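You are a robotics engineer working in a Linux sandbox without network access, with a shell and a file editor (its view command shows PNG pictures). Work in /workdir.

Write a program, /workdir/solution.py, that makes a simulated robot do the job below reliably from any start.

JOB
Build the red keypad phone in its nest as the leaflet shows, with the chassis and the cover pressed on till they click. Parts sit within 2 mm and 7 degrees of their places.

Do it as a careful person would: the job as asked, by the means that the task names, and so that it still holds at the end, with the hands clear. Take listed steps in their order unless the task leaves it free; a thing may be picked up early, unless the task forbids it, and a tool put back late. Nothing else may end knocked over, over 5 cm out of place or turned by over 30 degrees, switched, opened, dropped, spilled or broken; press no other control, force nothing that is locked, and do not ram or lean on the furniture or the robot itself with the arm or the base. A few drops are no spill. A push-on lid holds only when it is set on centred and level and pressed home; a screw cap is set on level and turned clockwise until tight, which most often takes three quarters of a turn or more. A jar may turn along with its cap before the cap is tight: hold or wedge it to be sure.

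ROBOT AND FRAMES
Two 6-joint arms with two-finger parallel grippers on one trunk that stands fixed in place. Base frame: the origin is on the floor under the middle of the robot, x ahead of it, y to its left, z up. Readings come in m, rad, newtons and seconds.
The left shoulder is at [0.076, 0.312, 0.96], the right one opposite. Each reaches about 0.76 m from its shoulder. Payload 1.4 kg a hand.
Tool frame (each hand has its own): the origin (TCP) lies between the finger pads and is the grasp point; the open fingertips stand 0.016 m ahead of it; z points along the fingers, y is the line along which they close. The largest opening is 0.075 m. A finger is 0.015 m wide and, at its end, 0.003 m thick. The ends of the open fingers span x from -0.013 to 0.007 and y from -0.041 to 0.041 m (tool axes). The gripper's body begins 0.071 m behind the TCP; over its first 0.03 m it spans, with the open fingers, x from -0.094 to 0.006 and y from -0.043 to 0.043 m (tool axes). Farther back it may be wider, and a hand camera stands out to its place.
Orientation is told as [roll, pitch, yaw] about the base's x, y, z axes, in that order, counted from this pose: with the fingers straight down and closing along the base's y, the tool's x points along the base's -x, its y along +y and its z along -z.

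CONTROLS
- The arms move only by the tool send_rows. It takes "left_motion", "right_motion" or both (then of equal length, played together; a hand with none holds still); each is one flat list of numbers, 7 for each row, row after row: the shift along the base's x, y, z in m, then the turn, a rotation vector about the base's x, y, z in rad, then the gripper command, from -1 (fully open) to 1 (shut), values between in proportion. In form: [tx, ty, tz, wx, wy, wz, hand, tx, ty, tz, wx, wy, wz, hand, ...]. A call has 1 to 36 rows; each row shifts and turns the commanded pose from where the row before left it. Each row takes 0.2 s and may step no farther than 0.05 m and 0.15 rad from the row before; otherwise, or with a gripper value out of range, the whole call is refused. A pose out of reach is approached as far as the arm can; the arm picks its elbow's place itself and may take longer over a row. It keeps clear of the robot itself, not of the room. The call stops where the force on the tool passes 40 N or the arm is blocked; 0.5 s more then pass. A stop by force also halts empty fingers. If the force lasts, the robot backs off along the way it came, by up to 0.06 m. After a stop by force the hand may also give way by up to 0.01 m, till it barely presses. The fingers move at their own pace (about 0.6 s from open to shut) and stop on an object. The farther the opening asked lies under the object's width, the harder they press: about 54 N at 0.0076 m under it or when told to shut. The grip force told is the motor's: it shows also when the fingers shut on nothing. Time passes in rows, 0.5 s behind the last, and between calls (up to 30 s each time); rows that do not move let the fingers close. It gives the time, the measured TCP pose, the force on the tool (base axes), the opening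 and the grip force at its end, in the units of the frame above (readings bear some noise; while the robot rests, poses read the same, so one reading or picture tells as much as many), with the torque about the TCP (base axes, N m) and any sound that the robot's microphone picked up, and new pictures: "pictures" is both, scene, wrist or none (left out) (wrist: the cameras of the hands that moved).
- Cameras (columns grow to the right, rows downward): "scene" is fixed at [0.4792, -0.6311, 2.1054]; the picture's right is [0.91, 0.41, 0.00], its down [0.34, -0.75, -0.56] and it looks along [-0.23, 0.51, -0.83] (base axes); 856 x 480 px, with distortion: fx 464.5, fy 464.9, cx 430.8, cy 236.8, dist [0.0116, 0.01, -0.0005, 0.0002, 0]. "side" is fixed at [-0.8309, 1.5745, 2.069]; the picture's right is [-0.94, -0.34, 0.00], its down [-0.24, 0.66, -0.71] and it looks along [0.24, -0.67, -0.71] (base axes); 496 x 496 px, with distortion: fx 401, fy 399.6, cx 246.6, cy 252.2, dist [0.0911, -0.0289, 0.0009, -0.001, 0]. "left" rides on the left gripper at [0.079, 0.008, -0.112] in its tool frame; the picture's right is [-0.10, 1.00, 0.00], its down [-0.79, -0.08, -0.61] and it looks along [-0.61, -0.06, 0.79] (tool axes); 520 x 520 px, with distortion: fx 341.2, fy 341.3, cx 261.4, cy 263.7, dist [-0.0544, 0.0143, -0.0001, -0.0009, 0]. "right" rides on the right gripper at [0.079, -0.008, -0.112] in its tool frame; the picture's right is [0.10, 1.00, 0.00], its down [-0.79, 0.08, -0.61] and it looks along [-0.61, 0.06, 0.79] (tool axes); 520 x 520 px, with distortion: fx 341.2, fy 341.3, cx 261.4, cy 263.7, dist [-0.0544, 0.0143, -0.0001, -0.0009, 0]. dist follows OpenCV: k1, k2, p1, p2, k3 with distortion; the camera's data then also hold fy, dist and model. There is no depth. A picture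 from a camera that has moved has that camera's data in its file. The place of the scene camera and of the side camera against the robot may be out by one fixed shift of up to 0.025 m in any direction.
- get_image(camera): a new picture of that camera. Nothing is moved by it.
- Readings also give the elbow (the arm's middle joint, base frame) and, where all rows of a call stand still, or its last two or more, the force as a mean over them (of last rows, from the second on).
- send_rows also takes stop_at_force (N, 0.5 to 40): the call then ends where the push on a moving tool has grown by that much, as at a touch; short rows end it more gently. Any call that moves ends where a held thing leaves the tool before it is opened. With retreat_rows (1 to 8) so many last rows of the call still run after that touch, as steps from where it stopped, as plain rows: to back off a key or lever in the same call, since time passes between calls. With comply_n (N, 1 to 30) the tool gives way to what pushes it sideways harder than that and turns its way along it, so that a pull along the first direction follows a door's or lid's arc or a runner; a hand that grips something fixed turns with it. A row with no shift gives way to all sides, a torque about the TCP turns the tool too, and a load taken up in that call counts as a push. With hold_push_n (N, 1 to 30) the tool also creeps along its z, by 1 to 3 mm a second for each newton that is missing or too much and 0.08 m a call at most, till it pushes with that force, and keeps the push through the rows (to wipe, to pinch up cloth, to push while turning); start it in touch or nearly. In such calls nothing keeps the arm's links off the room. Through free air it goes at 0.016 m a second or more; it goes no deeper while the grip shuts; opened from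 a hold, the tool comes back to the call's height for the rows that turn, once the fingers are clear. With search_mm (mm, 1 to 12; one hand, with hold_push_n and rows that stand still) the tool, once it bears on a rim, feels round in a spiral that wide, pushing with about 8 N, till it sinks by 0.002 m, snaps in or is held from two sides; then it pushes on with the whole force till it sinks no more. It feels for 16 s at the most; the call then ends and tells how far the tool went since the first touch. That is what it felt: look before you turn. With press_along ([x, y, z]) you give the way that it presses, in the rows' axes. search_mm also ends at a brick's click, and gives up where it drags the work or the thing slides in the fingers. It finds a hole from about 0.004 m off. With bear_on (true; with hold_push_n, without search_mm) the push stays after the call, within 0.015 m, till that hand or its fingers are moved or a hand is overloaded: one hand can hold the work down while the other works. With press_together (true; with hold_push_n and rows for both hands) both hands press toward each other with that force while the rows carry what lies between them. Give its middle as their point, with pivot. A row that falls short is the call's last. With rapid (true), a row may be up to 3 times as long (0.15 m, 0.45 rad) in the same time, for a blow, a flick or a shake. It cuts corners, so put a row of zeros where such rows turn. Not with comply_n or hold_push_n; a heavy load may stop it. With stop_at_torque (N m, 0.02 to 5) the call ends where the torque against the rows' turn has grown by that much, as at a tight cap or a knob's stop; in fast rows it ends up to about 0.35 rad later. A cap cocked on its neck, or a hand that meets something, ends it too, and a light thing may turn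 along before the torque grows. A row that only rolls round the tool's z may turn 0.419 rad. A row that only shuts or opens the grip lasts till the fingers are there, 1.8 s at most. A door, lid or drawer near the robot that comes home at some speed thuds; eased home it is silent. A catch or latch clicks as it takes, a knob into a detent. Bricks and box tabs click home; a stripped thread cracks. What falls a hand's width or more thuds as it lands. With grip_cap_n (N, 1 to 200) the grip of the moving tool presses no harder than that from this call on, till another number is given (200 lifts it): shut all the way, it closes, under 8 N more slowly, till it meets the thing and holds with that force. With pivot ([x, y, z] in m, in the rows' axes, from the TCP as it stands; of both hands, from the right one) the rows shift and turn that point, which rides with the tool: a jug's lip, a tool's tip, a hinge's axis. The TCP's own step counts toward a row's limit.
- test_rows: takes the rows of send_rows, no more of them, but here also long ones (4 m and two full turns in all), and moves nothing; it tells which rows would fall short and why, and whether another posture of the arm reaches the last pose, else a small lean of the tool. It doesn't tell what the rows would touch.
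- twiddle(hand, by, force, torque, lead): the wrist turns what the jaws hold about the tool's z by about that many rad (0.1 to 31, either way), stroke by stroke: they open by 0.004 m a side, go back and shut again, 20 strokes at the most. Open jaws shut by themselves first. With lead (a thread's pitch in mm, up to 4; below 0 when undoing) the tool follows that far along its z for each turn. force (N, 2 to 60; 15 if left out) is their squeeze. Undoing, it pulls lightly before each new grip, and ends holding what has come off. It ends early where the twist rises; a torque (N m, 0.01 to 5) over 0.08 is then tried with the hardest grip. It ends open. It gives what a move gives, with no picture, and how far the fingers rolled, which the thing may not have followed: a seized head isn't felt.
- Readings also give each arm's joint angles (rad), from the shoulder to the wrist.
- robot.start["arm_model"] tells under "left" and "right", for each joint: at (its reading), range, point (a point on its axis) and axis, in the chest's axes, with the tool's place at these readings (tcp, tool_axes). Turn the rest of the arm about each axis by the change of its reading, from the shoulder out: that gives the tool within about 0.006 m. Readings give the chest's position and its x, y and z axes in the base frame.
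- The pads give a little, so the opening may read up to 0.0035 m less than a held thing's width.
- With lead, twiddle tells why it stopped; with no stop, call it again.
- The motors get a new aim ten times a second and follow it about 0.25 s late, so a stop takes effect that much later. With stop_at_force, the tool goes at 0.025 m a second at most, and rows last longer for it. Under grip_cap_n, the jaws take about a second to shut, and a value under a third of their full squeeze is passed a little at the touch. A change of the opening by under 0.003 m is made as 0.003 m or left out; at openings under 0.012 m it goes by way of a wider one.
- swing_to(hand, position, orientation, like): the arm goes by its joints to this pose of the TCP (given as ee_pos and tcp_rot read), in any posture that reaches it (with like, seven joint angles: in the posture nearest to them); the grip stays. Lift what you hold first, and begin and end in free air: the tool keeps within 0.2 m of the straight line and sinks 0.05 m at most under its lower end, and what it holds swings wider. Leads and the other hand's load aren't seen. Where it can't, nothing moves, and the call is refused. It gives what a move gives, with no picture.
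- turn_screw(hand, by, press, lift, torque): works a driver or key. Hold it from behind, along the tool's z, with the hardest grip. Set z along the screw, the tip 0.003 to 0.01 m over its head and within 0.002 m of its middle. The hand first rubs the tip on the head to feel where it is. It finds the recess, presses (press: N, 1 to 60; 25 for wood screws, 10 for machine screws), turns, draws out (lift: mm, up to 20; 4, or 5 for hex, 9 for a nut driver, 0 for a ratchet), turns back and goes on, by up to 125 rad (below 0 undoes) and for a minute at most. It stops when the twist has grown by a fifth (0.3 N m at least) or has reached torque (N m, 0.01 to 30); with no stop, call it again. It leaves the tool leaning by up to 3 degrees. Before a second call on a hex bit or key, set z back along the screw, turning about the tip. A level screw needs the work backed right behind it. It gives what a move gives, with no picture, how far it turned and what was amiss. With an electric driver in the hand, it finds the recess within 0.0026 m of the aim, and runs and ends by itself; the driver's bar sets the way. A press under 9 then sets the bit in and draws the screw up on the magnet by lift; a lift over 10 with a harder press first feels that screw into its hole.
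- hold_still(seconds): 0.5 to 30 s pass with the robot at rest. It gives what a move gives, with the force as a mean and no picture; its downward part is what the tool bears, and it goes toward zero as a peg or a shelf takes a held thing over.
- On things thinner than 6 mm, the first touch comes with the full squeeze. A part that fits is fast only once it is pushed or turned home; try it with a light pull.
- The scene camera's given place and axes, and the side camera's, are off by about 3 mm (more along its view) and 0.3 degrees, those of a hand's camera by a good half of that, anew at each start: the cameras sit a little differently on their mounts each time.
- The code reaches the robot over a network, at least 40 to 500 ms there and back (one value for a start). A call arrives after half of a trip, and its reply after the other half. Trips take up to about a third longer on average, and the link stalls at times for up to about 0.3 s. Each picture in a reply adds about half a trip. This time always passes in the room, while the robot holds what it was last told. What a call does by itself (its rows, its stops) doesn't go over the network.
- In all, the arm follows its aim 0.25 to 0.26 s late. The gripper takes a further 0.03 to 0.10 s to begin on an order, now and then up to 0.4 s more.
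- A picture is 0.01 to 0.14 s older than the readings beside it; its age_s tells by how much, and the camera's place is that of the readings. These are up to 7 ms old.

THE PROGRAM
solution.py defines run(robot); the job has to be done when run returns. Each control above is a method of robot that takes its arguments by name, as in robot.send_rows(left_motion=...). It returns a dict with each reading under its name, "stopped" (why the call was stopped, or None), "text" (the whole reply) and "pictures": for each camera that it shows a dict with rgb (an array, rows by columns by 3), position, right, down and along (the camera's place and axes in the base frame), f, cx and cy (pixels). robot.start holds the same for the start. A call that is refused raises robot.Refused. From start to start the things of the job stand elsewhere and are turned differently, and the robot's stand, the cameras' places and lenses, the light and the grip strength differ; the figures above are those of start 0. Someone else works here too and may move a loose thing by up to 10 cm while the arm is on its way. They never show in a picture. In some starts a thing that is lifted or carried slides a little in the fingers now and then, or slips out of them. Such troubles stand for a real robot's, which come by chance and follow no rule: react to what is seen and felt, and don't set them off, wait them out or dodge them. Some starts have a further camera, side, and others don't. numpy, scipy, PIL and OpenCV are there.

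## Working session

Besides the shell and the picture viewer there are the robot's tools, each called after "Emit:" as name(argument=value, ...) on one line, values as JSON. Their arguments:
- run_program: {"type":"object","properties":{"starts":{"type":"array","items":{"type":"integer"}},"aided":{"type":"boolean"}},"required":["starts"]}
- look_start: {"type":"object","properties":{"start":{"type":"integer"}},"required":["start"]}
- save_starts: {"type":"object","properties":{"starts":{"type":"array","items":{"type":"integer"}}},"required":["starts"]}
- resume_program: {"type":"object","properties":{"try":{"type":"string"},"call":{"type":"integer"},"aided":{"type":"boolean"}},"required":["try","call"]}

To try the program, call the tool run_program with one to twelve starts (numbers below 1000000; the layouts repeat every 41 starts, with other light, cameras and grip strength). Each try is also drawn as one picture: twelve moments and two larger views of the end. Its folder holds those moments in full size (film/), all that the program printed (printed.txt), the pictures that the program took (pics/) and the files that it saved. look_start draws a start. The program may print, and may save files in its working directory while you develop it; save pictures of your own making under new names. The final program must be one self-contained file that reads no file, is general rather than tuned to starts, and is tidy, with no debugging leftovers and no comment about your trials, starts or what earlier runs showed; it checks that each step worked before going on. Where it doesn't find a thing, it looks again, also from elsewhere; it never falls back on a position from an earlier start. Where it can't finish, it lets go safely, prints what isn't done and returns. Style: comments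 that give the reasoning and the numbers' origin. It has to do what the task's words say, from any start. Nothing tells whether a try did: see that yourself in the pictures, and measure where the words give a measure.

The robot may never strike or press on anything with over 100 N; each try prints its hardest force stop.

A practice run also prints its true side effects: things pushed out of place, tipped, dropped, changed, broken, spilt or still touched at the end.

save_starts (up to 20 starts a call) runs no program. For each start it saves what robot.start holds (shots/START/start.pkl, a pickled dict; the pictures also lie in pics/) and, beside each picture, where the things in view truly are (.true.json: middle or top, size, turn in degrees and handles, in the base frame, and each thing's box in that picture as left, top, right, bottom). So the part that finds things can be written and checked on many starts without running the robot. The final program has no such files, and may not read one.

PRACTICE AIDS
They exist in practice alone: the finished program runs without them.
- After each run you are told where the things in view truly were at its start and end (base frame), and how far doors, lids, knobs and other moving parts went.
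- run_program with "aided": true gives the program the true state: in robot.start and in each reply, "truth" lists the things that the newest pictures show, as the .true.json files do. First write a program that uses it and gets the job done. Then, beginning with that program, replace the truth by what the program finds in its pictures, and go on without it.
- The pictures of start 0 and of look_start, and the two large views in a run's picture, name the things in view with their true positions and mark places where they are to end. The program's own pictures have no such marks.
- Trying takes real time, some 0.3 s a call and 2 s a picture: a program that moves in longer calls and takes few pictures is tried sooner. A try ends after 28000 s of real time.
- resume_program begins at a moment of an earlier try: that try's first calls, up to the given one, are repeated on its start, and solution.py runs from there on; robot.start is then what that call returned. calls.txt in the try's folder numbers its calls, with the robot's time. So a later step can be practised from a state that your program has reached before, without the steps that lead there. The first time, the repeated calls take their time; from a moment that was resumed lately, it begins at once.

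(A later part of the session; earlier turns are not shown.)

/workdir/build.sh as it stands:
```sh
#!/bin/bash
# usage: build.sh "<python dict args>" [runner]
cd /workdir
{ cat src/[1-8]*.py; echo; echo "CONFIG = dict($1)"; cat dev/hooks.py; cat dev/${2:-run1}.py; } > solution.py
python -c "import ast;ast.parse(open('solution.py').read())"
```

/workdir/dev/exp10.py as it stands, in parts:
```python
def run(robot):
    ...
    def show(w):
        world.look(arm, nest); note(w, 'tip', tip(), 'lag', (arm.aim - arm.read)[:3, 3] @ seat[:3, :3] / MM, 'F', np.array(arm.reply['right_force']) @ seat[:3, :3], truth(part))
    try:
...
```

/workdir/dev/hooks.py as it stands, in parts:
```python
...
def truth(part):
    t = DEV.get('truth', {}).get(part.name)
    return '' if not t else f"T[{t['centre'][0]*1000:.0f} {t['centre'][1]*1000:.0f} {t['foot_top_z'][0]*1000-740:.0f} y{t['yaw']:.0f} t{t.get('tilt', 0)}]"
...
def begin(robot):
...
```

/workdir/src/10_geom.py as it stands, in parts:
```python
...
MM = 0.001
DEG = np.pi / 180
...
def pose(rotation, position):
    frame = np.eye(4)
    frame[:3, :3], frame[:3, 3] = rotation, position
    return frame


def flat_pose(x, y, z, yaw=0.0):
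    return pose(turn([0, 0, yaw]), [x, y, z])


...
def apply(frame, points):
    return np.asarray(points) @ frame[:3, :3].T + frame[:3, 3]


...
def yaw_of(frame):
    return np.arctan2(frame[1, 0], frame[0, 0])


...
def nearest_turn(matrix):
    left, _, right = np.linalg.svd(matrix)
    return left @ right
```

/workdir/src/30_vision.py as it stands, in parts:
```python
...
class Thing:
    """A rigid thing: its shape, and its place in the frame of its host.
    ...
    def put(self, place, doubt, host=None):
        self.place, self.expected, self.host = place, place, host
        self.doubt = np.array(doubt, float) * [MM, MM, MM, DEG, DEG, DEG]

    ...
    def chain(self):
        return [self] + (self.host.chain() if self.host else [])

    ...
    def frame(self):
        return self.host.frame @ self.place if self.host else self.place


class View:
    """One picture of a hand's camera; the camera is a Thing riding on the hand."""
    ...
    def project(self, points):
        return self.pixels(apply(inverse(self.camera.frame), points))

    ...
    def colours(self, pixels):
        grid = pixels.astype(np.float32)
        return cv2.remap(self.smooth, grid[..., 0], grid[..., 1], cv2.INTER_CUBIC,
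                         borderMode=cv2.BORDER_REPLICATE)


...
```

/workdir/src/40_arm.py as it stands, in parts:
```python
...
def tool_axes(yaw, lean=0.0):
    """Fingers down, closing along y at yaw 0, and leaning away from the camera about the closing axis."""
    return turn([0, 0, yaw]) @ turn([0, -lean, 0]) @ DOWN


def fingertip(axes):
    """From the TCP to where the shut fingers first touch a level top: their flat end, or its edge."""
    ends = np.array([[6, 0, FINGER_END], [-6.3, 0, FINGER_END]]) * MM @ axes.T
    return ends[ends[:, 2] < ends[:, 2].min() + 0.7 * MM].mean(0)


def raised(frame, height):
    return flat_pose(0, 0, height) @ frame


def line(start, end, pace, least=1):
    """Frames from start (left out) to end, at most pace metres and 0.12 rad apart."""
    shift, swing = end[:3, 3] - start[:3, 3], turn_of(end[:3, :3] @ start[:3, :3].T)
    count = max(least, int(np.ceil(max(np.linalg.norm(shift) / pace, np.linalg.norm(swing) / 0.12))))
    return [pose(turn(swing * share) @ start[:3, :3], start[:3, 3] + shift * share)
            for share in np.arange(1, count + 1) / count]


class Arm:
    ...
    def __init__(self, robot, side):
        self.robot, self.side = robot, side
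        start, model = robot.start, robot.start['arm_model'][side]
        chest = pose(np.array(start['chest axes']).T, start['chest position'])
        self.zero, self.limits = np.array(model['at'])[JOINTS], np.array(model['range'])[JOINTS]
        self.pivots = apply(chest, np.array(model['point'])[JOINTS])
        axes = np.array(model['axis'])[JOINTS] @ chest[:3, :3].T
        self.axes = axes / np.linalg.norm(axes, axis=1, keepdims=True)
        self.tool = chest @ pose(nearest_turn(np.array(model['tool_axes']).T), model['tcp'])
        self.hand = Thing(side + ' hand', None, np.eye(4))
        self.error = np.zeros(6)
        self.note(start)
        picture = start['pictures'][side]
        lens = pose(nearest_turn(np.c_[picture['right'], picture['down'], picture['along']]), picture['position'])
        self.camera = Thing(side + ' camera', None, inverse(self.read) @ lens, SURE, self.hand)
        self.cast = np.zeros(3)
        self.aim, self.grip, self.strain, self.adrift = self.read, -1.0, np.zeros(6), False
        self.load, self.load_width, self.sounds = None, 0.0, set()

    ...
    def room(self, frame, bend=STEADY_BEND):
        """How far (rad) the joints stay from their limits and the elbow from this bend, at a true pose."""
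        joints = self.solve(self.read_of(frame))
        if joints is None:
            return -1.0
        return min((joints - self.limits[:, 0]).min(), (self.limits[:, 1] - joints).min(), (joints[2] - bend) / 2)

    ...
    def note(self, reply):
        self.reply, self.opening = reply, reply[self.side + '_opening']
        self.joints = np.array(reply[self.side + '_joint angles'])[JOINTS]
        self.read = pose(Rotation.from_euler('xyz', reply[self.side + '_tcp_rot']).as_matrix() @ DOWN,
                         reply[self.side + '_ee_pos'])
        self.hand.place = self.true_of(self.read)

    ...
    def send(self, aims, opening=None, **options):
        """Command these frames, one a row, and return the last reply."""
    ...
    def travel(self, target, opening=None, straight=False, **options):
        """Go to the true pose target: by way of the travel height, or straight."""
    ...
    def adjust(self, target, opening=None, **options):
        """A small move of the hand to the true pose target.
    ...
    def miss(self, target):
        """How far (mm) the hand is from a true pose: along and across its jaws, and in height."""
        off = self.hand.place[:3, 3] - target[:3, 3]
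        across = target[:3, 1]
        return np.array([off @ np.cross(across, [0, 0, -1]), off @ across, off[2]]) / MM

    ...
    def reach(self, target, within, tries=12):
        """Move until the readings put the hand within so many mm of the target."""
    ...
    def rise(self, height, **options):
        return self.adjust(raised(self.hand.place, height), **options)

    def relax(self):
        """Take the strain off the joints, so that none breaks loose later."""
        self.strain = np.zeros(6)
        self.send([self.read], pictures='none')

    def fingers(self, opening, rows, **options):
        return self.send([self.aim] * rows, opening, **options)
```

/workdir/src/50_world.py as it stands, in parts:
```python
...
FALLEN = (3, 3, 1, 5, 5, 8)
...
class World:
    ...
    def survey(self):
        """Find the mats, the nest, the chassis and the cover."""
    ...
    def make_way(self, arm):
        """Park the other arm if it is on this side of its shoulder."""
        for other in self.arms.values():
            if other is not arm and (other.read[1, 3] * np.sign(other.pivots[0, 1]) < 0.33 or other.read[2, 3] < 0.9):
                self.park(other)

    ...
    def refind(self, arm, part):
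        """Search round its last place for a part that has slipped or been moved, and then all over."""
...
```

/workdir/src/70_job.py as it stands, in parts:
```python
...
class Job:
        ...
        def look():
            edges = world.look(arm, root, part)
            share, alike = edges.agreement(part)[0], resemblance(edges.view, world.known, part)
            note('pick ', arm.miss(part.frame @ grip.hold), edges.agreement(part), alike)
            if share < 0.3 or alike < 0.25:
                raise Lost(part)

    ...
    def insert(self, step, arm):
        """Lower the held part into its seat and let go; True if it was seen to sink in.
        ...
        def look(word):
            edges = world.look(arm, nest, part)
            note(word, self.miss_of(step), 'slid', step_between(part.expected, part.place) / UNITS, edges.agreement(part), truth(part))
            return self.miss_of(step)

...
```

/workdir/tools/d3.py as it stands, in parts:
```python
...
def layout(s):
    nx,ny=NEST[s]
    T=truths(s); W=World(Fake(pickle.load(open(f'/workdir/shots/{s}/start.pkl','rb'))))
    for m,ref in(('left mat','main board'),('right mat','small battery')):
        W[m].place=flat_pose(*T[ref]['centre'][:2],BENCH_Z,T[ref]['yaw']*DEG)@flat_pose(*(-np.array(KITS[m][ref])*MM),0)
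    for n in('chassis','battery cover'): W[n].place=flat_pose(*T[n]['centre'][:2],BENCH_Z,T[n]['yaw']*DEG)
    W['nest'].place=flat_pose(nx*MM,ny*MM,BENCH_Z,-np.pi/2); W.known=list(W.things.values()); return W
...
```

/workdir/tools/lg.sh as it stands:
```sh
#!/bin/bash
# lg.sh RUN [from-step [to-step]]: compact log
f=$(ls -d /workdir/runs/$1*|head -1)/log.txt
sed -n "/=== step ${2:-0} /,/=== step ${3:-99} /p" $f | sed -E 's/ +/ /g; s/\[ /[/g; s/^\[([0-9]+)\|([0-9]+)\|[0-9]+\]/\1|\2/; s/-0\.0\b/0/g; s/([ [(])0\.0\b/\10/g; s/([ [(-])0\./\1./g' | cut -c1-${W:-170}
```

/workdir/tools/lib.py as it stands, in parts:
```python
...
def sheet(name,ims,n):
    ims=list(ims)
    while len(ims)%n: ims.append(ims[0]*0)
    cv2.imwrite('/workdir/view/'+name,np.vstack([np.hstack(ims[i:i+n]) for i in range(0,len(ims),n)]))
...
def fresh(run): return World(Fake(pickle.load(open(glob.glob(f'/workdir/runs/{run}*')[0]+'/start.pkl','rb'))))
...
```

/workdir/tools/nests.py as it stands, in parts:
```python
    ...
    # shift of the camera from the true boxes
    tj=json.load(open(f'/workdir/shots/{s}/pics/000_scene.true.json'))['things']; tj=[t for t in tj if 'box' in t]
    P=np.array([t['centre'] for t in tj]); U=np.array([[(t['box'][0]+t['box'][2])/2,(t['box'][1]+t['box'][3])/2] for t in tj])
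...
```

Emit:
run_program(starts=[126], aided=true)

```text
start 126: the program ran to its end; ended at 111 s after 185 calls; force stops 0; side effects: none; picture: runs/042_start126/film.png
truly, at the start (base frame, m): face shell middle [0.239, 0.249, 0.755], turned -84.0 degrees; earpiece middle [0.463, 0.316, 0.752], turned -84.0 degrees; display middle [0.398, 0.309, 0.752], turned -84.0 degrees; keypad middle [0.407, 0.225, 0.752], turned -84.0 degrees; main board middle [0.325, 0.258, 0.751], turned -84.0 degrees; camera middle [0.473, -0.168, 0.753], turned -104.0 degrees; torch lamp middle [0.463, -0.211, 0.753], turned -104.0 degrees; loudspeaker middle [0.378, -0.272, 0.753], turned -104.0 degrees; vibration motor middle [0.452, -0.253, 0.753], turned -104.0 degrees; small battery middle [0.405, -0.161, 0.753], turned -104.0 degrees; aerial middle [0.39, -0.222, 0.753], turned -104.0 degrees; test card middle [0.442, -0.296, 0.75], turned -104.0 degrees; chassis middle [0.211, -0.25, 0.749], turned -105.0 degrees; battery cover middle [0.238, 0.021, 0.744], turned 158.0 degrees; blue parts mat middle [0.341, -0.203, 0.745], turned -104.0 degrees; blue parts mat middle [0.347, 0.261, 0.745], turned -84.0 degrees
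truly, at the end (base frame, m): face shell middle [0.239, 0.249, 0.755], turned -84.0 degrees; earpiece middle [0.463, 0.316, 0.752], turned -84.0 degrees; display middle [0.398, 0.309, 0.752], turned -84.0 degrees; keypad middle [0.407, 0.225, 0.752], turned -84.0 degrees; main board middle [0.325, 0.258, 0.751], turned -84.0 degrees; camera middle [0.473, -0.168, 0.753], turned -104.0 degrees; torch lamp middle [0.463, -0.211, 0.753], turned -104.0 degrees; loudspeaker middle [0.378, -0.272, 0.753], turned -104.0 degrees; vibration motor middle [0.452, -0.253, 0.753], turned -104.0 degrees; small battery middle [0.405, -0.161, 0.753], turned -104.0 degrees; aerial middle [0.39, -0.222, 0.753], turned -104.0 degrees; test card middle [0.442, -0.296, 0.75], turned -104.0 degrees; chassis middle [0.211, -0.25, 0.749], turned -105.0 degrees; battery cover middle [0.238, 0.021, 0.744], turned 158.0 degrees; thumb nut middle [0.269, 0.494, 0.747], turned -90.0 degrees; stop sleeve middle [0.339, 0.504, 0.752], turned -90.0 degrees
280
```

```bash
cd /workdir; python - <<'E'
import pickle
M=pickle.load(open('runs/042_start126/map.pkl','rb'))
import itertools
for (y,yaw),g in itertools.groupby(M,key=lambda r:r[:2]):
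    s=f'{y:5.2f} {yaw:4d} '
    for _,_,lean,roll,x,r in g:
        s+= ' '*16 if r is None else (f'  <{x*1000:.0f}'.ljust(16) if r=='ok' else f"  r{r[0]} {x*1000+float(r[2])*1000:.0f} {r[3][:4]}{'' if 'body' in r[1] else '!'}".ljust(16))
    if s[11:].strip(): print(s)
E
python - <<'E'
import sys; sys.path.insert(0,'/workdir/tools')
from lib import *
W=fresh('042_start126'); a=W.arms['right']; print(a.limits, a.pivots, a.axes, a.zero)
E
```

```text
-0.40    0   r4 179 0.0      r4 303 0.0      r4 158 0.0      r4 251 0.0      r4 251 0.0    
-0.40   45   r4 214 0.0      r4 227 0.0      r4 199 0.0      r4 202 0.0      r4 223 0.0    
-0.40   90   r4 227 0.0                      r4 227 0.0      r4 212 0.0      r4 242 0.0    
-0.40 -135   r4 272 0.0                      r4 274 0.0      r4 283 0.0      r4 261 0.0    
-0.40  -90   r4 228 0.0      r4 228 0.0      r4 228 0.0      r4 242 0.0      r4 212 0.0    
-0.40  -45   r4 207 0.0      r4 275 0.0      r4 187 0.0      r4 260 0.0      r4 206 0.0    
-0.31    0   r4 207 0.0      r4 304 0.0      r4 158 0.0      r4 252 0.0      r4 251 0.0    
-0.31   45   r4 214 0.0      r4 261 0.0      r4 199 0.0      r4 206 0.0      r4 244 0.0    
-0.31   90   r4 228 0.0      r4 228 0.0      r4 228 0.0      r4 212 0.0      r4 242 0.0    
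-0.31 -135                                   r4 274 0.0                                    
-0.31  -90   r4 228 0.0      r4 227 0.0      r4 228 0.0      r4 242 0.0      r4 212 0.0    
-0.31  -45   r4 211 0.0      r4 275 0.0      r4 199 0.0      r4 260 0.0      r4 206 0.0    
-0.25    0   r4 204 0.0      r4 303 0.0      r4 158 0.0      r4 252 0.0      r4 251 0.0    
-0.25   45   r4 214 0.0      r4 261 0.0      r4 199 0.0      r4 206 0.0      r4 244 0.0    
-0.25   90   r4 228 0.0      r4 227 0.0      r4 228 0.0      r4 212 0.0      r4 243 0.0    
-0.25  135   r4 274 0.0                      r4 284 0.0      r4 262 0.0                    
-0.25  -90   r4 227 0.0      <230            r4 228 0.0      r4 242 0.0      r4 212 0.0    
-0.25  -45   r4 211 0.0      r4 275 0.0      r4 199 0.0      r4 260 0.0      r4 206 0.0    
-0.18    0   r4 181 0.0      r4 303 0.0      r4 158 0.0      r4 251 0.0      r4 251 0.0    
-0.18   45   r4 213 0.0      r4 261 0.0      r4 199 0.0      r4 203 0.0      r4 244 0.0    
-0.18   90   r4 228 0.0      r4 228 0.0      r4 228 0.0      r4 212 0.0      r4 242 0.0    
-0.18  135   r4 274 0.0      r4 256 0.0      r4 285 0.0      r4 262 0.0      r4 285 0.0    
-0.18  -90   <230                            r4 227 0.0                      r4 211 0.0    
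-0.18  -45   r4 211 0.0      r4 275 0.0      r4 199 0.0      r4 259 0.0      r4 204 0.0    
-0.10    0   r4 171 0.0      r4 303 0.0      r4 158 0.0      r4 251 0.0      r4 251 0.0    
-0.10   45   r4 213 0.0      r4 262 0.0      r4 199 0.0      r4 203 0.0      r4 244 0.0    
-0.10   90   r4 228 0.0      r4 228 0.0      r4 228 0.0      r4 212 0.0      r4 241 0.0    
-0.10  135   r4 274 0.0      r4 256 0.0      r4 285 0.0      r4 262 0.0      r4 285 0.0    
-0.10  -45   r4 211 0.0      r4 275 0.0      r4 199 0.0      r4 259 0.0      r4 201 0.0    
 0.00    0   r4 172 0.0      r4 303 0.0      r4 158 0.0      r4 251 0.0      r4 172 0.0    
 0.00   45   r4 212 0.0      r4 262 0.0      r4 199 0.0      r4 200 0.0      r4 222 0.0    
 0.00   90   r4 228 0.0      r4 228 0.0      r4 228 0.0      r4 212 0.0      r4 241 0.0    
 0.00  135   r4 274 0.0      r4 256 0.0      r4 285 0.0      r4 262 0.0      r4 287 0.0    
 0.00  -45   r4 211 0.0      r4 275 0.0      r4 198 0.0      r4 257 0.0      r4 200 0.0    
 0.08    0   r4 173 0.0      r4 301 0.0                      r4 250 0.0                    
 0.08   45   r4 214 0.0      r4 262 0.0                      r4 203 0.0      r4 225 0.0    
 0.08   90   r4 229 0.0      r4 229 0.0                      r4 213 0.0      r4 243 0.0    
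 0.08  135   r4 274 0.0      r4 256 0.0      r4 285 0.0      r4 262 0.0      r4 287 0.0    
 0.08  180                                   r4 290 0.0      r4 260 0.0                    
 0.08  -45   r4 213 0.0      r4 275 0.0      r4 201 0.0      r4 258 0.0      r4 202 0.0    
[[-2.58  3.02]
 [-1.54  2.06]
 [ 0.03  3.05]
 [-1.54  1.54]
 [ 0.03  3.11]
 [-2.06  2.06]] [[ 0.06 -0.3   0.92]
 [ 0.08 -0.29  0.96]
 [ 0.1  -0.28  1.22]
 [ 0.32 -0.18  1.25]
 [ 0.36 -0.17  1.18]
 [ 0.32 -0.18  1.14]] [[ 0.    0.    1.  ]
 [-0.41  0.91  0.  ]
 [-0.41  0.91  0.  ]
 [-0.41  0.91  0.  ]
 [-0.91 -0.41  0.  ]
 [-0.    0.   -1.  ]] [0.42 0.07 1.62 1.45 1.57 0.42]
```

```bash
cd /workdir; cat > dev/exp14.py <<'E'
def run(robot):
    job, index = begin(robot)
    W = job.world
    try:
        W.survey()
        part = max((W['chassis'], W['battery cover']), key=lambda p: abs(p.frame[0,3] - 0.38))
        arm = W.arms['right']; W.make_way(arm)
        for depth, opening in ((0.012, 0.0), (0.024, 0.0), (0.018, 0.03)):
            top = apply(part.frame, [0, 0, part.shape.size[2] - 0.001])
            far = top[0] > 0.4
            heading = np.arctan2(*(top[:2] - arm.pivots[0, :2])[::-1]) if far else 0
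            way = -np.array([np.cos(heading), np.sin(heading), 0]) if far else np.array([1., 0, 0])
            for lean in ((0, 10, 20, 30, 35, 40, 45) if far else (-20, -10, 0)):
                axes = tool_axes(heading, lean * DEG); spot = pose(axes, top - fingertip(axes))
                if min(arm.room(spot, 0.45), arm.room(raised(spot, 0.05), 0.3)) > 0.03: break
            note('drag', part.name, 'lean', lean, depth, opening, arm.room(spot, 0.45), truth(part))
            arm.travel(raised(spot, 0.03), opening, grip_cap_n=20)
            arm.fingers(opening, 4)
            W.look(arm, part.chain()[-1], part)
            top = apply(part.frame, [0, 0, part.shape.size[2] - 0.001]); spot = pose(axes, top - fingertip(axes))
            arm.reach(raised(spot, 0.005), (2, 2, 2))
            arm.adjust(raised(spot, -0.002))
            note('touch', arm.miss(spot), np.array(arm.reply['right_force']), truth(part))
            arm.send(line(arm.aim, raised(arm.aim, -depth), 0.006) * 1)
            note('press', arm.miss(spot), np.array(arm.reply['right_force']), truth(part))
            p0 = arm.read[:3, 3]
            arm.send(line(arm.aim, flat_pose(*way * 0.035) @ arm.aim, 0.004) + [flat_pose(*way * 0.035) @ arm.aim])
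            note('moved', (arm.read[:3, 3] - p0) / MM, np.array(arm.reply['right_force']), truth(part))
            moved = (arm.read[:3, 3] - p0) * [1, 1, 0]
            arm.relax(); arm.rise(0.03)
            arm.fingers(0.075, 3)
            note('after', truth(part))
            part.put(flat_pose(*moved / 2) @ part.place, FALLEN, part.host)
            W.refind(arm, part)
            note('found', part.frame[:3, 3] / MM, yaw_of(part.frame) / DEG, truth(part))
    except Exception: print(''.join(traceback.format_exc().splitlines(True)[-5:]))
E
./build.sh "" exp14
```

```text
(no output)
```

Emit:
run_program(starts=[75,63,126,74], aided=true)

```text
start 75: the program ran to its end; ended at 123 s after 40 calls; force stops 0; side effects: none; picture: runs/043_start75/film.png
truly, at the start (base frame, m): face shell middle [0.261, 0.24, 0.755], turned -96.0 degrees; earpiece middle [0.494, 0.258, 0.752], turned -96.0 degrees; display middle [0.428, 0.265, 0.752], turned -96.0 degrees; keypad middle [0.42, 0.181, 0.752], turned -96.0 degrees; microphone middle [0.485, 0.174, 0.752], turned -96.0 degrees; main board middle [0.346, 0.231, 0.751], turned -96.0 degrees; camera middle [0.475, -0.131, 0.753], turned -88.0 degrees; torch lamp middle [0.476, -0.175, 0.753], turned -88.0 degrees; loudspeaker middle [0.411, -0.257, 0.753], turned -88.0 degrees; vibration motor middle [0.478, -0.219, 0.753], turned -88.0 degrees; small battery middle [0.408, -0.143, 0.753], turned -88.0 degrees; aerial middle [0.409, -0.205, 0.753], turned -88.0 degrees; test card middle [0.479, -0.263, 0.75], turned -88.0 degrees; chassis middle [0.371, -0.333, 0.747], turned 151.0 degrees; battery cover middle [0.186, -0.063, 0.746], turned -84.0 degrees; blue parts mat middle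 [0.357, -0.2, 0.745], turned -88.0 degrees
truly, at the end (base frame, m): face shell middle [0.261, 0.24, 0.755], turned -96.0 degrees; earpiece middle [0.494, 0.258, 0.752], turned -96.0 degrees; display middle [0.428, 0.265, 0.752], turned -96.0 degrees; keypad middle [0.42, 0.181, 0.752], turned -96.0 degrees; microphone middle [0.485, 0.174, 0.752], turned -96.0 degrees; main board middle [0.346, 0.231, 0.751], turned -96.0 degrees; camera middle [0.475, -0.131, 0.753], turned -88.0 degrees; loudspeaker middle [0.411, -0.257, 0.753], turned -88.0 degrees; vibration motor middle [0.478, -0.219, 0.753], turned -88.0 degrees; small battery middle [0.407, -0.143, 0.753], turned -88.0 degrees; aerial middle [0.409, -0.205, 0.753], turned -88.0 degrees; test card middle [0.479, -0.263, 0.75], turned -88.0 degrees; chassis middle [0.371, -0.333, 0.747], turned 151.0 degrees; battery cover middle [0.2, -0.064, 0.746], turned -94.0 degrees; thumb nut middle [0.269, 0.444, 0.747], turned -90.0 degrees; stop sleeve middle [0.339, 0.454, 0.752], turned -90.0 degrees

start 63: the program ran to its end; ended at 136 s after 37 calls; force stops 0; side effects: none; picture: runs/043_start63/film.png
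truly, at the start (base frame, m): face shell middle [0.236, 0.202, 0.755], turned -95.0 degrees; display middle [0.403, 0.228, 0.752], turned -95.0 degrees; keypad middle [0.395, 0.145, 0.752], turned -95.0 degrees; microphone middle [0.461, 0.139, 0.752], turned -95.0 degrees; main board middle [0.322, 0.194, 0.751], turned -95.0 degrees; camera middle [0.496, -0.159, 0.753], turned -88.0 degrees; torch lamp middle [0.498, -0.203, 0.753], turned -88.0 degrees; loudspeaker middle [0.434, -0.286, 0.753], turned -88.0 degrees; vibration motor middle [0.5, -0.247, 0.753], turned -88.0 degrees; small battery middle [0.429, -0.172, 0.753], turned -88.0 degrees; aerial middle [0.431, -0.234, 0.753], turned -88.0 degrees; test card middle [0.502, -0.291, 0.75], turned -88.0 degrees; chassis middle [0.189, -0.112, 0.746], turned 90.0 degrees; battery cover middle [0.265, -0.274, 0.747], turned 17.0 degrees; blue parts mat middle [0.343, 0.192, 0.745], turned -95.0 degrees; blue parts mat middle [0.379, -0.231, 0.745], turned -88.0 degrees
truly, at the end (base frame, m): face shell middle [0.236, 0.202, 0.755], turned -95.0 degrees; earpiece middle [0.469, 0.222, 0.752], turned -95.0 degrees; display middle [0.403, 0.228, 0.752], turned -95.0 degrees; keypad middle [0.395, 0.145, 0.752], turned -95.0 degrees; microphone middle [0.461, 0.139, 0.752], turned -95.0 degrees; main board middle [0.322, 0.194, 0.751], turned -95.0 degrees; camera middle [0.498, -0.16, 0.753], turned -88.0 degrees; loudspeaker middle [0.435, -0.287, 0.753], turned -88.0 degrees; vibration motor middle [0.501, -0.248, 0.753], turned -88.0 degrees; small battery middle [0.43, -0.173, 0.753], turned -88.0 degrees; aerial middle [0.433, -0.235, 0.753], turned -88.0 degrees; test card middle [0.503, -0.292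, 0.75], turned -88.0 degrees; chassis middle [0.204, -0.115, 0.746], turned 84.0 degrees; battery cover middle [0.266, -0.274, 0.747], turned 17.0 degrees; thumb nut middle [0.269, 0.394, 0.747], turned -90.0 degrees; thumb nut middle [0.269, 0.452, 0.747], turned -90.0 degrees

start 126: the program ran to its end; ended at 108 s after 25 calls; force stops 0; side effects: kp frame is still touched; picture: runs/043_start126/film.png
truly, at the start (base frame, m): face shell middle [0.239, 0.249, 0.755], turned -84.0 degrees; earpiece middle [0.463, 0.316, 0.752], turned -84.0 degrees; display middle [0.398, 0.309, 0.752], turned -84.0 degrees; keypad middle [0.407, 0.225, 0.752], turned -84.0 degrees; main board middle [0.325, 0.258, 0.751], turned -84.0 degrees; camera middle [0.473, -0.168, 0.753], turned -104.0 degrees; torch lamp middle [0.463, -0.211, 0.753], turned -104.0 degrees; loudspeaker middle [0.378, -0.272, 0.753], turned -104.0 degrees; vibration motor middle [0.452, -0.253, 0.753], turned -104.0 degrees; small battery middle [0.405, -0.161, 0.753], turned -104.0 degrees; aerial middle [0.39, -0.222, 0.753], turned -104.0 degrees; test card middle [0.442, -0.296, 0.75], turned -104.0 degrees; chassis middle [0.211, -0.25, 0.749], turned -105.0 degrees; battery cover middle [0.238, 0.021, 0.744], turned 158.0 degrees; blue parts mat middle [0.341, -0.203, 0.745], turned -104.0 degrees; blue parts mat middle [0.347, 0.261, 0.745], turned -84.0 degrees
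truly, at the end (base frame, m): face shell middle [0.239, 0.249, 0.755], turned -84.0 degrees; earpiece middle [0.463, 0.316, 0.752], turned -84.0 degrees; display middle [0.398, 0.309, 0.752], turned -84.0 degrees; keypad middle [0.407, 0.225, 0.752], turned -84.0 degrees; microphone middle [0.472, 0.232, 0.752], turned -84.0 degrees; main board middle [0.325, 0.258, 0.751], turned -84.0 degrees; camera middle [0.473, -0.168, 0.753], turned -104.0 degrees; loudspeaker middle [0.377, -0.272, 0.753], turned -104.0 degrees; vibration motor middle [0.452, -0.253, 0.753], turned -104.0 degrees; test card middle [0.441, -0.296, 0.75], turned -104.0 degrees; chassis middle [0.212, -0.25, 0.749], turned -105.0 degrees; battery cover middle [0.238, 0.021, 0.744], turned 158.0 degrees; blue parts mat middle [0.341, -0.203, 0.745], turned -104.0 degrees; thumb nut middle [0.269, 0.494, 0.747], turned -90.0 degrees; stop sleeve middle [0.339, 0.504, 0.752], turned -90.0 degrees; blue parts mat middle [0.347, 0.261, 0.745], turned -84.0 degrees
           ~~~~~~~~~~~~^^
Refused: row 1 steps farther than a row can; nothing moved

start 74: the program ran to its end; ended at 126 s after 41 calls; force stops 0; side effects: none; picture: runs/043_start74/film.png
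truly, at the start (base frame, m): face shell middle [0.381, 0.254, 0.755], turned -98.0 degrees; display middle [0.55, 0.272, 0.752], turned -98.0 degrees; keypad middle [0.538, 0.189, 0.752], turned -98.0 degrees; microphone middle [0.603, 0.179, 0.752], turned -98.0 degrees; main board middle [0.466, 0.242, 0.751], turned -98.0 degrees; camera middle [0.584, -0.142, 0.753], turned -90.0 degrees; torch lamp middle [0.584, -0.186, 0.753], turned -90.0 degrees; loudspeaker middle [0.516, -0.266, 0.753], turned -90.0 degrees; vibration motor middle [0.584, -0.23, 0.753], turned -90.0 degrees; small battery middle [0.516, -0.152, 0.753], turned -90.0 degrees; aerial middle [0.516, -0.214, 0.753], turned -90.0 degrees; test card middle [0.584, -0.274, 0.75], turned -90.0 degrees; chassis middle [0.322, -0.283, 0.748], turned -117.0 degrees; battery cover middle [0.693, -0.3, 0.744], turned -103.0 degrees; blue parts mat middle [0.488, 0.239, 0.745], turned -98.0 degrees; blue parts mat middle [0.464, -0.208, 0.745], turned -90.0 degrees
truly, at the end (base frame, m): face shell middle [0.381, 0.254, 0.755], turned -98.0 degrees; earpiece middle [0.615, 0.263, 0.752], turned -98.0 degrees; display middle [0.55, 0.272, 0.752], turned -98.0 degrees; keypad middle [0.538, 0.189, 0.752], turned -98.0 degrees; microphone middle [0.603, 0.179, 0.752], turned -98.0 degrees; main board middle [0.466, 0.242, 0.751], turned -98.0 degrees; camera middle [0.584, -0.142, 0.753], turned -90.0 degrees; torch lamp middle [0.584, -0.186, 0.753], turned -90.0 degrees; vibration motor middle [0.584, -0.23, 0.753], turned -90.0 degrees; small battery middle [0.516, -0.152, 0.753], turned -90.0 degrees; test card middle [0.584, -0.274, 0.75], turned -90.0 degrees; chassis middle [0.322, -0.283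, 0.748], turned -117.0 degrees; battery cover middle [0.672, -0.3, 0.744], turned -103.0 degrees; blue parts mat middle [0.464, -0.208, 0.745], turned -90.0 degrees; thumb nut middle [0.369, 0.444, 0.747], turned -90.0 degrees; thumb nut middle [0.369, 0.502, 0.747], turned -90.0 degrees
```

```bash
cd /workdir; for r in 75 63 126 74; do echo $r; grep -v "make out" runs/043_start$r/log.txt | sed -E 's/ +/ /g' | cut -c1-220; done
```

```text
75
[8|6|27] drag battery cover lean -20 0.01 0.00 0.81 T[186 -63 0 y-84 t2]
[12|7|69] touch [ 0.2 -0.5 0.6] [-0.9 0.1 3.5] T[185 -63 0 y-84 t2]
[13|7|70] press [ 0.3 0.5 -1.1] [ 0.0 -1.9 10.0] T[185 -63 0 y-84 t2]
[14|7|73] moved [16.5 -5.2 -1.6] [-5.4 -2.7 6.2] T[196 -64 0 y-90 t1]
[17|7|78] after T[196 -64 0 y-90 t2]
[18|7|80] reply: right hand out of reach, approached as far as the arm can: row 6 (row 6: the arm would meet the robot's body; short by 0.005 m and 0.052 rad)
[19|8|80] weak look right mat None
[19|9|80] weak look battery cover None
[19|9|80] found [193.1 -55.3 742.2] -90.73 T[196 -64 0 y-90 t2]
[19|9|80] drag battery cover lean -20 0.02 0.00 0.79 T[196 -64 0 y-90 t2]
[23|10|89] touch [-0.8 0.9 0.0] [1.6 1.4 1.5] T[196 -64 0 y-90 t2]
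[24|10|90] press [-0.8 1.6 -3.1] [ 1.3 -3.4 16.8] T[195 -64 0 y-90 t1]
[25|10|93] moved [ 5.4 -4.5 -1.8] [-3.9 -0.7 7.2] T[196 -64 0 y-90 t1]
[28|10|98] after T[196 -64 0 y-90 t2]
[29|10|100] reply: right hand out of reach, approached as far as the arm can: row 8 (row 8: the arm would meet the robot's body; short by 0.01 m and 0.105 rad)
[30|11|101] weak look right mat None
[30|12|101] weak look battery cover None
[30|12|101] found [191.8 -53.6 742.5] -90.64 T[196 -64 0 y-90 t2]
[30|12|101] drag battery cover lean -20 0.02 0.03 0.79 T[196 -64 0 y-90 t2]
[34|13|110] touch [-1.3 0.3 0.0] [0.2 1.7 1.8] T[196 -64 0 y-90 t2]
[35|13|111] press [-1.0 1.4 -2.4] [ 0.1 -2.7 13.9] T[195 -64 0 y-90 t2]
[36|13|114] moved [10.1 -5.4 -1.5] [-3.1 -0.9 6.5] T[200 -64 0 y-93 t2]
[39|13|119] after T[200 -64 0 y-94 t2]
[40|15|122] weak look battery cover None
[40|15|122] found [202.8 -55.7 742.0] -94.81 T[200 -64 0 y-94 t2]
63
[7|6|26] drag chassis lean -20 0.01 0.00 0.83 T[189 -112 0 y90 t0]
[11|7|70] touch [ 0.5 -1.6 0.7] [-1.1 0.7 1.6] T[189 -112 0 y90 t0]
[12|7|71] press [ 0.6 -0.2 -1.6] [ 0.9 -2.1 12.0] T[189 -112 0 y90 t0]
[13|7|74] moved [15.9 -6.4 -1.1] [-3.1 -0.6 4.4] T[198 -115 0 y90 t0]
[16|7|79] after T[198 -115 0 y90 t0]
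[17|9|83] weak look chassis None
[17|9|83] found [ 198.9 -106.6 740.5] 88.87 T[198 -115 0 y90 t0]
[17|9|83] drag chassis lean -20 0.02 0.00 0.86 T[198 -115 0 y90 t0]
[21|10|96] touch [-1.1 -0.7 -0.0] [-0.7 -0.6 3.1] T[198 -115 0 y90 t0]
[22|10|98] press [-1.6 0.4 -3.5] [ 3.1 -1.2 17.3] T[198 -115 0 y90 t0]
[23|10|101] moved [ 5.1 -4.0 -1.1] [-4.5 1.1 8.3] T[199 -115 0 y90 t0]
[26|10|106] after T[198 -115 0 y90 t0]
[27|12|110] weak look chassis None
[27|12|110] found [ 199.1 -106.9 740.6] 88.85 T[198 -115 0 y90 t0]
[27|12|110] drag chassis lean -20 0.02 0.03 0.85 T[198 -115 0 y90 t0]
[31|13|123] touch [-0.8 1.1 -1.0] [0.3 0.1 0.3] T[198 -115 0 y90 t0]
[32|13|124] press [-1.7 2.0 -5.4] [ 0.6 -1.7 11.5] T[198 -115 0 y90 t0]
[33|13|127] moved [12.5 -5.1 -1.2] [-3.5 0.0 4.4] T[203 -115 0 y85 t0]
[36|13|132] after T[204 -115 0 y84 t0]
[37|15|136] weak look chassis None
[37|15|136] found [ 202.9 -106.4 740.8] 82.83 T[204 -115 0 y84 t0]
126
[8|6|32] drag chassis lean -20 0.01 0.00 0.76 T[211 -250 3 y-105 t0]
[12|7|73] touch [ 0.1 -0.5 0.4] [-0.7 -1.1 1.8] T[211 -250 3 y-105 t0]
[13|7|75] press [-1.0 -0.3 -0.7] [ 3.5 0.8 11.8] T[211 -250 3 y-105 t0]
[14|7|78] moved [10.3 -0.5 1.0] [-4.1 1.1 3.6] T[213 -250 3 y-105 t0]
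[17|7|85] after T[213 -250 3 y-105 t0]
[18|9|88] weak look chassis None
[18|9|88] found [ 212.4 -252.0 742.9] -105.25 T[213 -250 3 y-105 t0]
[18|9|88] drag chassis lean -20 0.02 0.00 0.78 T[213 -250 3 y-105 t0]
[22|10|101] touch [-0.1 0.6 -0.5] [-0.8 0.1 2.7] T[213 -250 3 y-105 t0]
[23|10|103] press [-1.4 0.8 -1.7] [ 4.7 -0.8 19.3] T[213 -250 3 y-105 t0]
[24|10|107] moved [ 3.9 -0.2 0.7] [-2.0 0.1 9.5] T[212 -250 3 y-105 t0]
74
[7|6|27] drag battery cover lean 35 0.01 0.00 0.07 T[693 -300 0 y-103 t0]
[15|7|69] touch [ 1.4 -1.3 0.4] [1.2 0.3 1.5] T[693 -300 0 y-103 t0]
[16|7|70] press [-4.3 -1.9 -0.1] [0.2 1.1 2.5] T[696 -300 0 y-103 t0]
[17|7|73] moved [-23.2 0.1 -0.5] [ 2.1 -0.4 1.6] T[684 -300 0 y-103 t0]
[20|7|78] after T[684 -300 0 y-103 t0]
[21|9|81] weak look battery cover None
[21|9|81] found [ 683.1 -304.3 739.8] -103.73 T[684 -300 0 y-103 t0]
[21|9|81] drag battery cover lean 35 0.02 0.00 0.10 T[684 -300 0 y-103 t0]
[25|10|90] touch [-0.7 -0.6 0.7] [-2.3 -1.0 -0.2] T[684 -300 0 y-103 t0]
[26|10|92] press [-12.5 -0.9 -1.1] [-7.0 0.3 4.2] T[692 -301 0 y-103 t0]
[27|10|94] moved [-20.4 -0.6 0.7] [7.9 0.9 1.4] T[679 -301 0 y-103 t0]
[30|10|100] after T[679 -301 0 y-103 t0]
[31|12|103] weak look battery cover None
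[31|12|103] found [ 678.5 -304.5 739.8] -103.96 T[679 -301 0 y-103 t0]
[31|12|103] drag battery cover lean 35 0.02 0.03 0.16 T[679 -301 0 y-103 t0]
[35|13|114] touch [-0.9 -0.7 2.1] [ 8.5 0.1 -0.2] T[680 -301 0 y-103 t0]
[36|13|115] press [-11.0 1.2 0.0] [-7.6 -0.3 2.3] T[688 -301 0 y-103 t0]
[37|13|118] moved [-25.2 -0.1 -0.2] [4.0 0.3 1.7] T[672 -300 0 y-103 t0]
[40|13|123] after T[672 -300 0 y-103 t0]
[41|15|125] weak look battery cover None
[41|15|125] found [ 671.4 -303.9 739.5] -103.71 T[672 -300 0 y-103 t0]
```

```bash
cd /workdir; W=140 tools/lg.sh 041_start128 0 1 | grep -v -E "fall short| low "; cat > tools/top.py <<'E'
# top.py layouts...: the scene picture laid flat on the bench
import sys; sys.path.insert(0,'/workdir/tools')
from lib import *
ims=[]
View.free_of_hand=lambda self,margin=3: np.ones(self.rgb.shape[:2],bool)
for s in map(int,sys.argv[1:]):
    st=pickle.load(open(f'/workdir/shots/{s}/start.pkl','rb')); p=st['pictures']['scene']
    cam=Thing('c',None,pose(nearest_turn(np.c_[p['right'],p['down'],p['along']]),p['position'])); v=View(p,cam,0.07)
    tj=[t for t in json.load(open(f'/workdir/shots/{s}/pics/000_scene.true.json'))['things'] if 'box' in t]
    P=np.array([t['centre'] for t in tj]); U=np.array([[(t['box'][0]+t['box'][2])/2,(t['box'][1]+t['box'][3])/2] for t in tj])
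    for _ in range(5):
        r=(v.project(P)-U).ravel(); J=np.stack([((v.project(P-1e-3*e)-U).ravel()-r)/1e-3 for e in np.eye(3)[:2]],1)
        cam.place=flat_pose(*-np.linalg.lstsq(J,r,rcond=None)[0],0)@cam.place
    xs=np.arange(.9,.05,-.002); ys=np.arange(.5,-.65,-.002)
    im=v.colours(v.project(np.stack(np.broadcast_arrays(xs[:,None],ys,.742),-1))).clip(0,255).astype(np.uint8)[...,::-1].copy()
    for x in np.arange(.1,.9,.1): cv2.putText(im,f'{x:.1f}-',(0,int((.9-x)/.002)+4),0,.4,(0,0,255))
    for y in np.arange(-.6,.5,.1): cv2.putText(im,f'|{y:.1f}',(int((.5-y)/.002)-2,420),0,.4,(0,255,255))
    cv2.putText(im,str(s),(40,20),0,.7,(0,0,255),2); ims.append(im)
sheet('top.png',ims,2)
E
python tools/top.py 33 37 22 32 34 24
```

```text
8|6 === step 0 face shell
22|6 grip left 0 20 direct
23|7 pick [2.6 1.8 28.8] (.23 85) .96
23|7 TROUBLE the face shell is not where it was T[245 265 10 y-110 t0]
25|8 make out face shell .59 [246.2 269.7 749.8] -111.57 .68 .92
25|8 make out face shell .59 [243.5 268.7 750.1] -21.52 .16 .47
25|8 make out face shell .59 [246.3 272.1 750.0] 66.47 .41 .90
25|8 make out face shell .59 [245.9 269.9 749.9] 158.91 .19 .44
25|8 make out face shell .24 [139.5 145.7 740.0] -100.75 .00 .62
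25|8 make out face shell .24 [136.7 146.0 740.0] -12.02 .01 .42
25|8 make out face shell .24 [138.6 145.9 740.0] 80.66 .00 .66
25|8 make out face shell .24 [138.7 145.7 740.0] 171.44 .00 .40
25|8 make out face shell .19 [143.5 176.8 740.0] 88.61 .00 .62
25|8 make out face shell .19 [141.8 177.8 741.7] 178.98 .01 .32
25|8 make out face shell .19 [142.6 176.5 740.0] -90.38 .01 .51
25|8 make out face shell .19 [143.3 177.1 741.8] -2.24 .00 .32
25|8 make out face shell .12 [143.5 208.2 740.0] 88.36 .01 .74
25|8 make out face shell .12 [141.1 208.7 741.9] -176.29 .03 .32
25|8 make out face shell .12 [143.6 207.6 740.0] -91.97 .04 .51
25|8 make out face shell .12 [141.3 210.0 741.7] 1.82 .06 .33
25|9 weak look face shell None
30|9 grip left 0 15 direct
31|10 pick [-.4 .3 23.8] (.47 185) .95
32|11 pick [2.0 -.4 6.1] (.36 124) .92
39|12 pick [-3.9 -.6 .2] (.41 164) .94
44|13 pick [-1.1 .1 -.4] (.43 165) .94
45|14 held [-1.0 -.2 .4 .3 0 -.4] slant 0 (.43 161) opening -.70 16.50 T[245 265 10 y-111 t0]
46|15 over [1.2 -2.3 21.5 .4 -2.2 .4] slid [.8 0 .4 .2 -1.8 .3] (.97 367) T[382 9 27 y-89 t1]
56|16 hover [.4 -.6 5.6 -.3 0 0] slid [.8 0 .3 .1 -2.1 .3] (.96 362) T[384 10 12 y-90 t1]
69|17 down [1.1 -.4 -.2 -.3 0 0] slid [.9 0 .3 -.1 -2.7 .2] (.79 284) T[384 10 8 y-90 t0]
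74|19 rest [.4 -.4 .1 0 .2 .1] lift .08 [10.1 8.6 8.6 8.7 8.8] .99 T[384 10 8 y-90 t0]
74|19 === step 1 microphone
```

View /workdir/view/top.png

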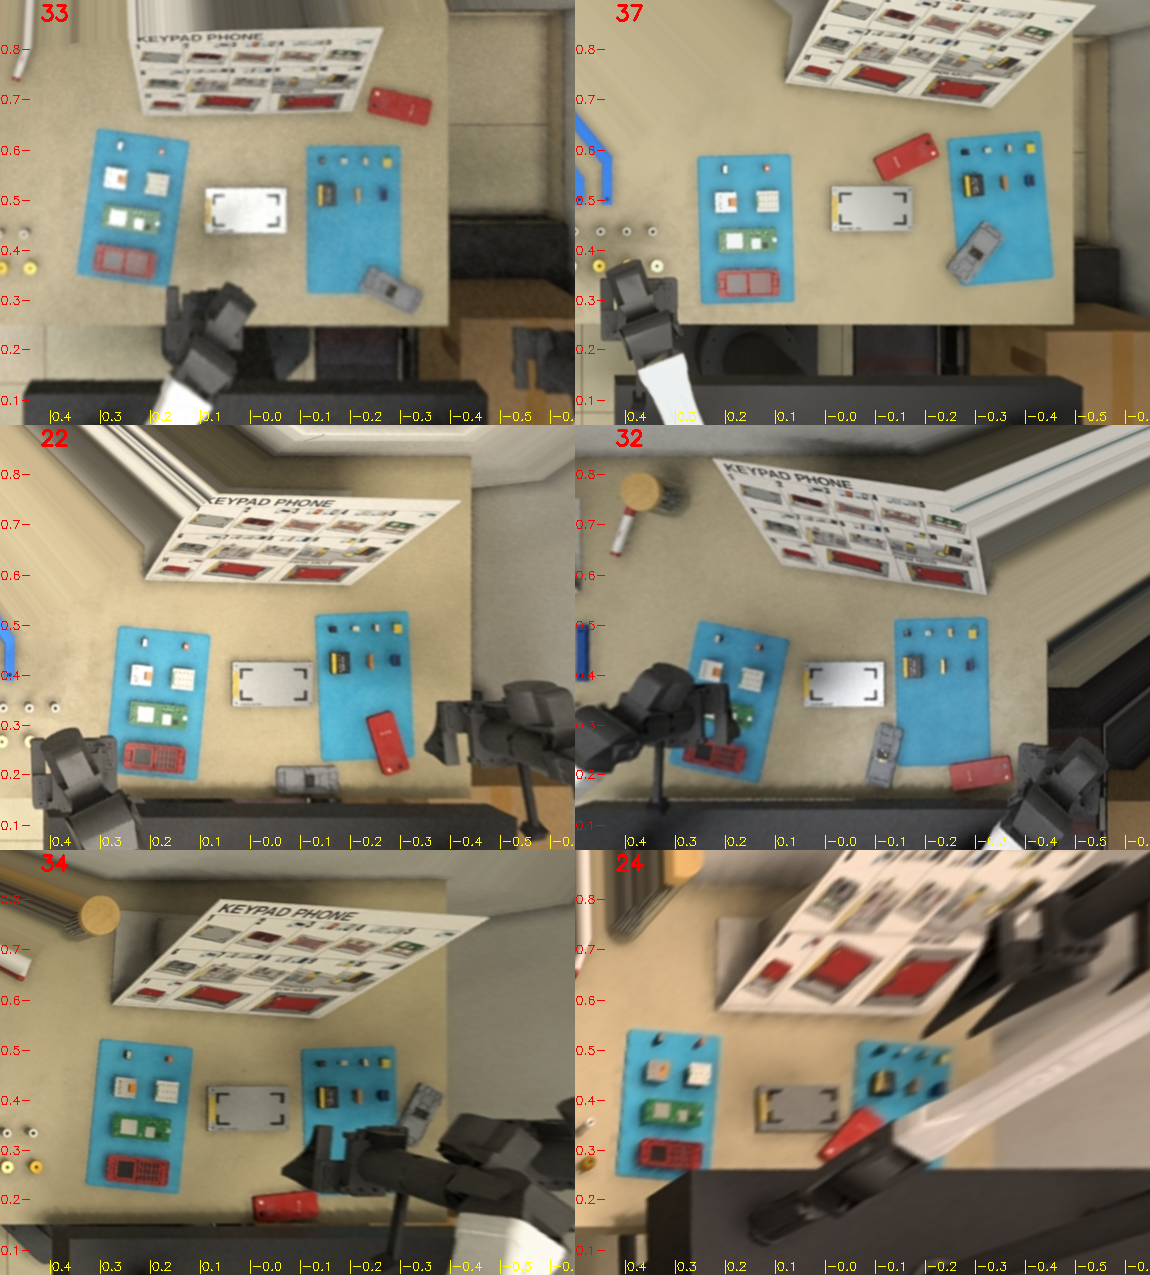

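```bash
cd /workdir; cat tools/looks.py; python tools/looks.py 041_start128 7 10 11 13 14 15
```

```text
import lib; from lib import *
# usage: looks.py run n1 n2 ... [-c halfsize] [-s scale] [-r] raw
a=sys.argv[1:]; run=glob.glob(f'/workdir/runs/{a[0]}*')[0]; half=130; sc=2; raw='-r' in a; cols=3
if '-c' in a: i=a.index('-c'); half=int(a[i+1]); del a[i:i+2]
if '-s' in a: i=a.index('-s'); sc=int(a[i+1]); del a[i:i+2]
if '-n' in a: i=a.index('-n'); cols=int(a[i+1]); del a[i:i+2]
ims=[]
for n in [x for x in a[1:] if x!='-r']:
    L=pickle.load(open(f'{run}/looks/{int(n):03d}.pkl','rb')); rgb=cv2.imdecode(L['pic']['rgb'],1)
    im=cv2.resize(rgb[...,::-1],None,fx=sc,fy=sc,interpolation=cv2.INTER_CUBIC).copy(); e=L['edges']
    if e and not raw:
        for p,b,w,t in zip(e['u'],e['r'],e['w'],e['t']):
            c=(0,255,0) if abs(b)<1 and w>.25*t else ((255,0,255) if w>.25*t else (255,255,0))
            cv2.circle(im,tuple((((p+.5)*sc-.5)*8).astype(int)),4+sc*2,c,-1,cv2.LINE_AA,3)
    if half<260:
        cx,cy=260,max(half,235); im=im[(cy-half)*sc:(cy+half)*sc,(cx-half)*sc:(cx+half)*sc]
    im=np.ascontiguousarray(im[::-1,::-1]); cv2.putText(im,n,(5,20),0,.7,(0,255,255),2); ims.append(im)
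sheet('p.png',ims,min(cols,len(ims)))
```

```bash
cd /workdir; ls -t view | head -3
```

```text
p.png
top.png
j.pkl
```

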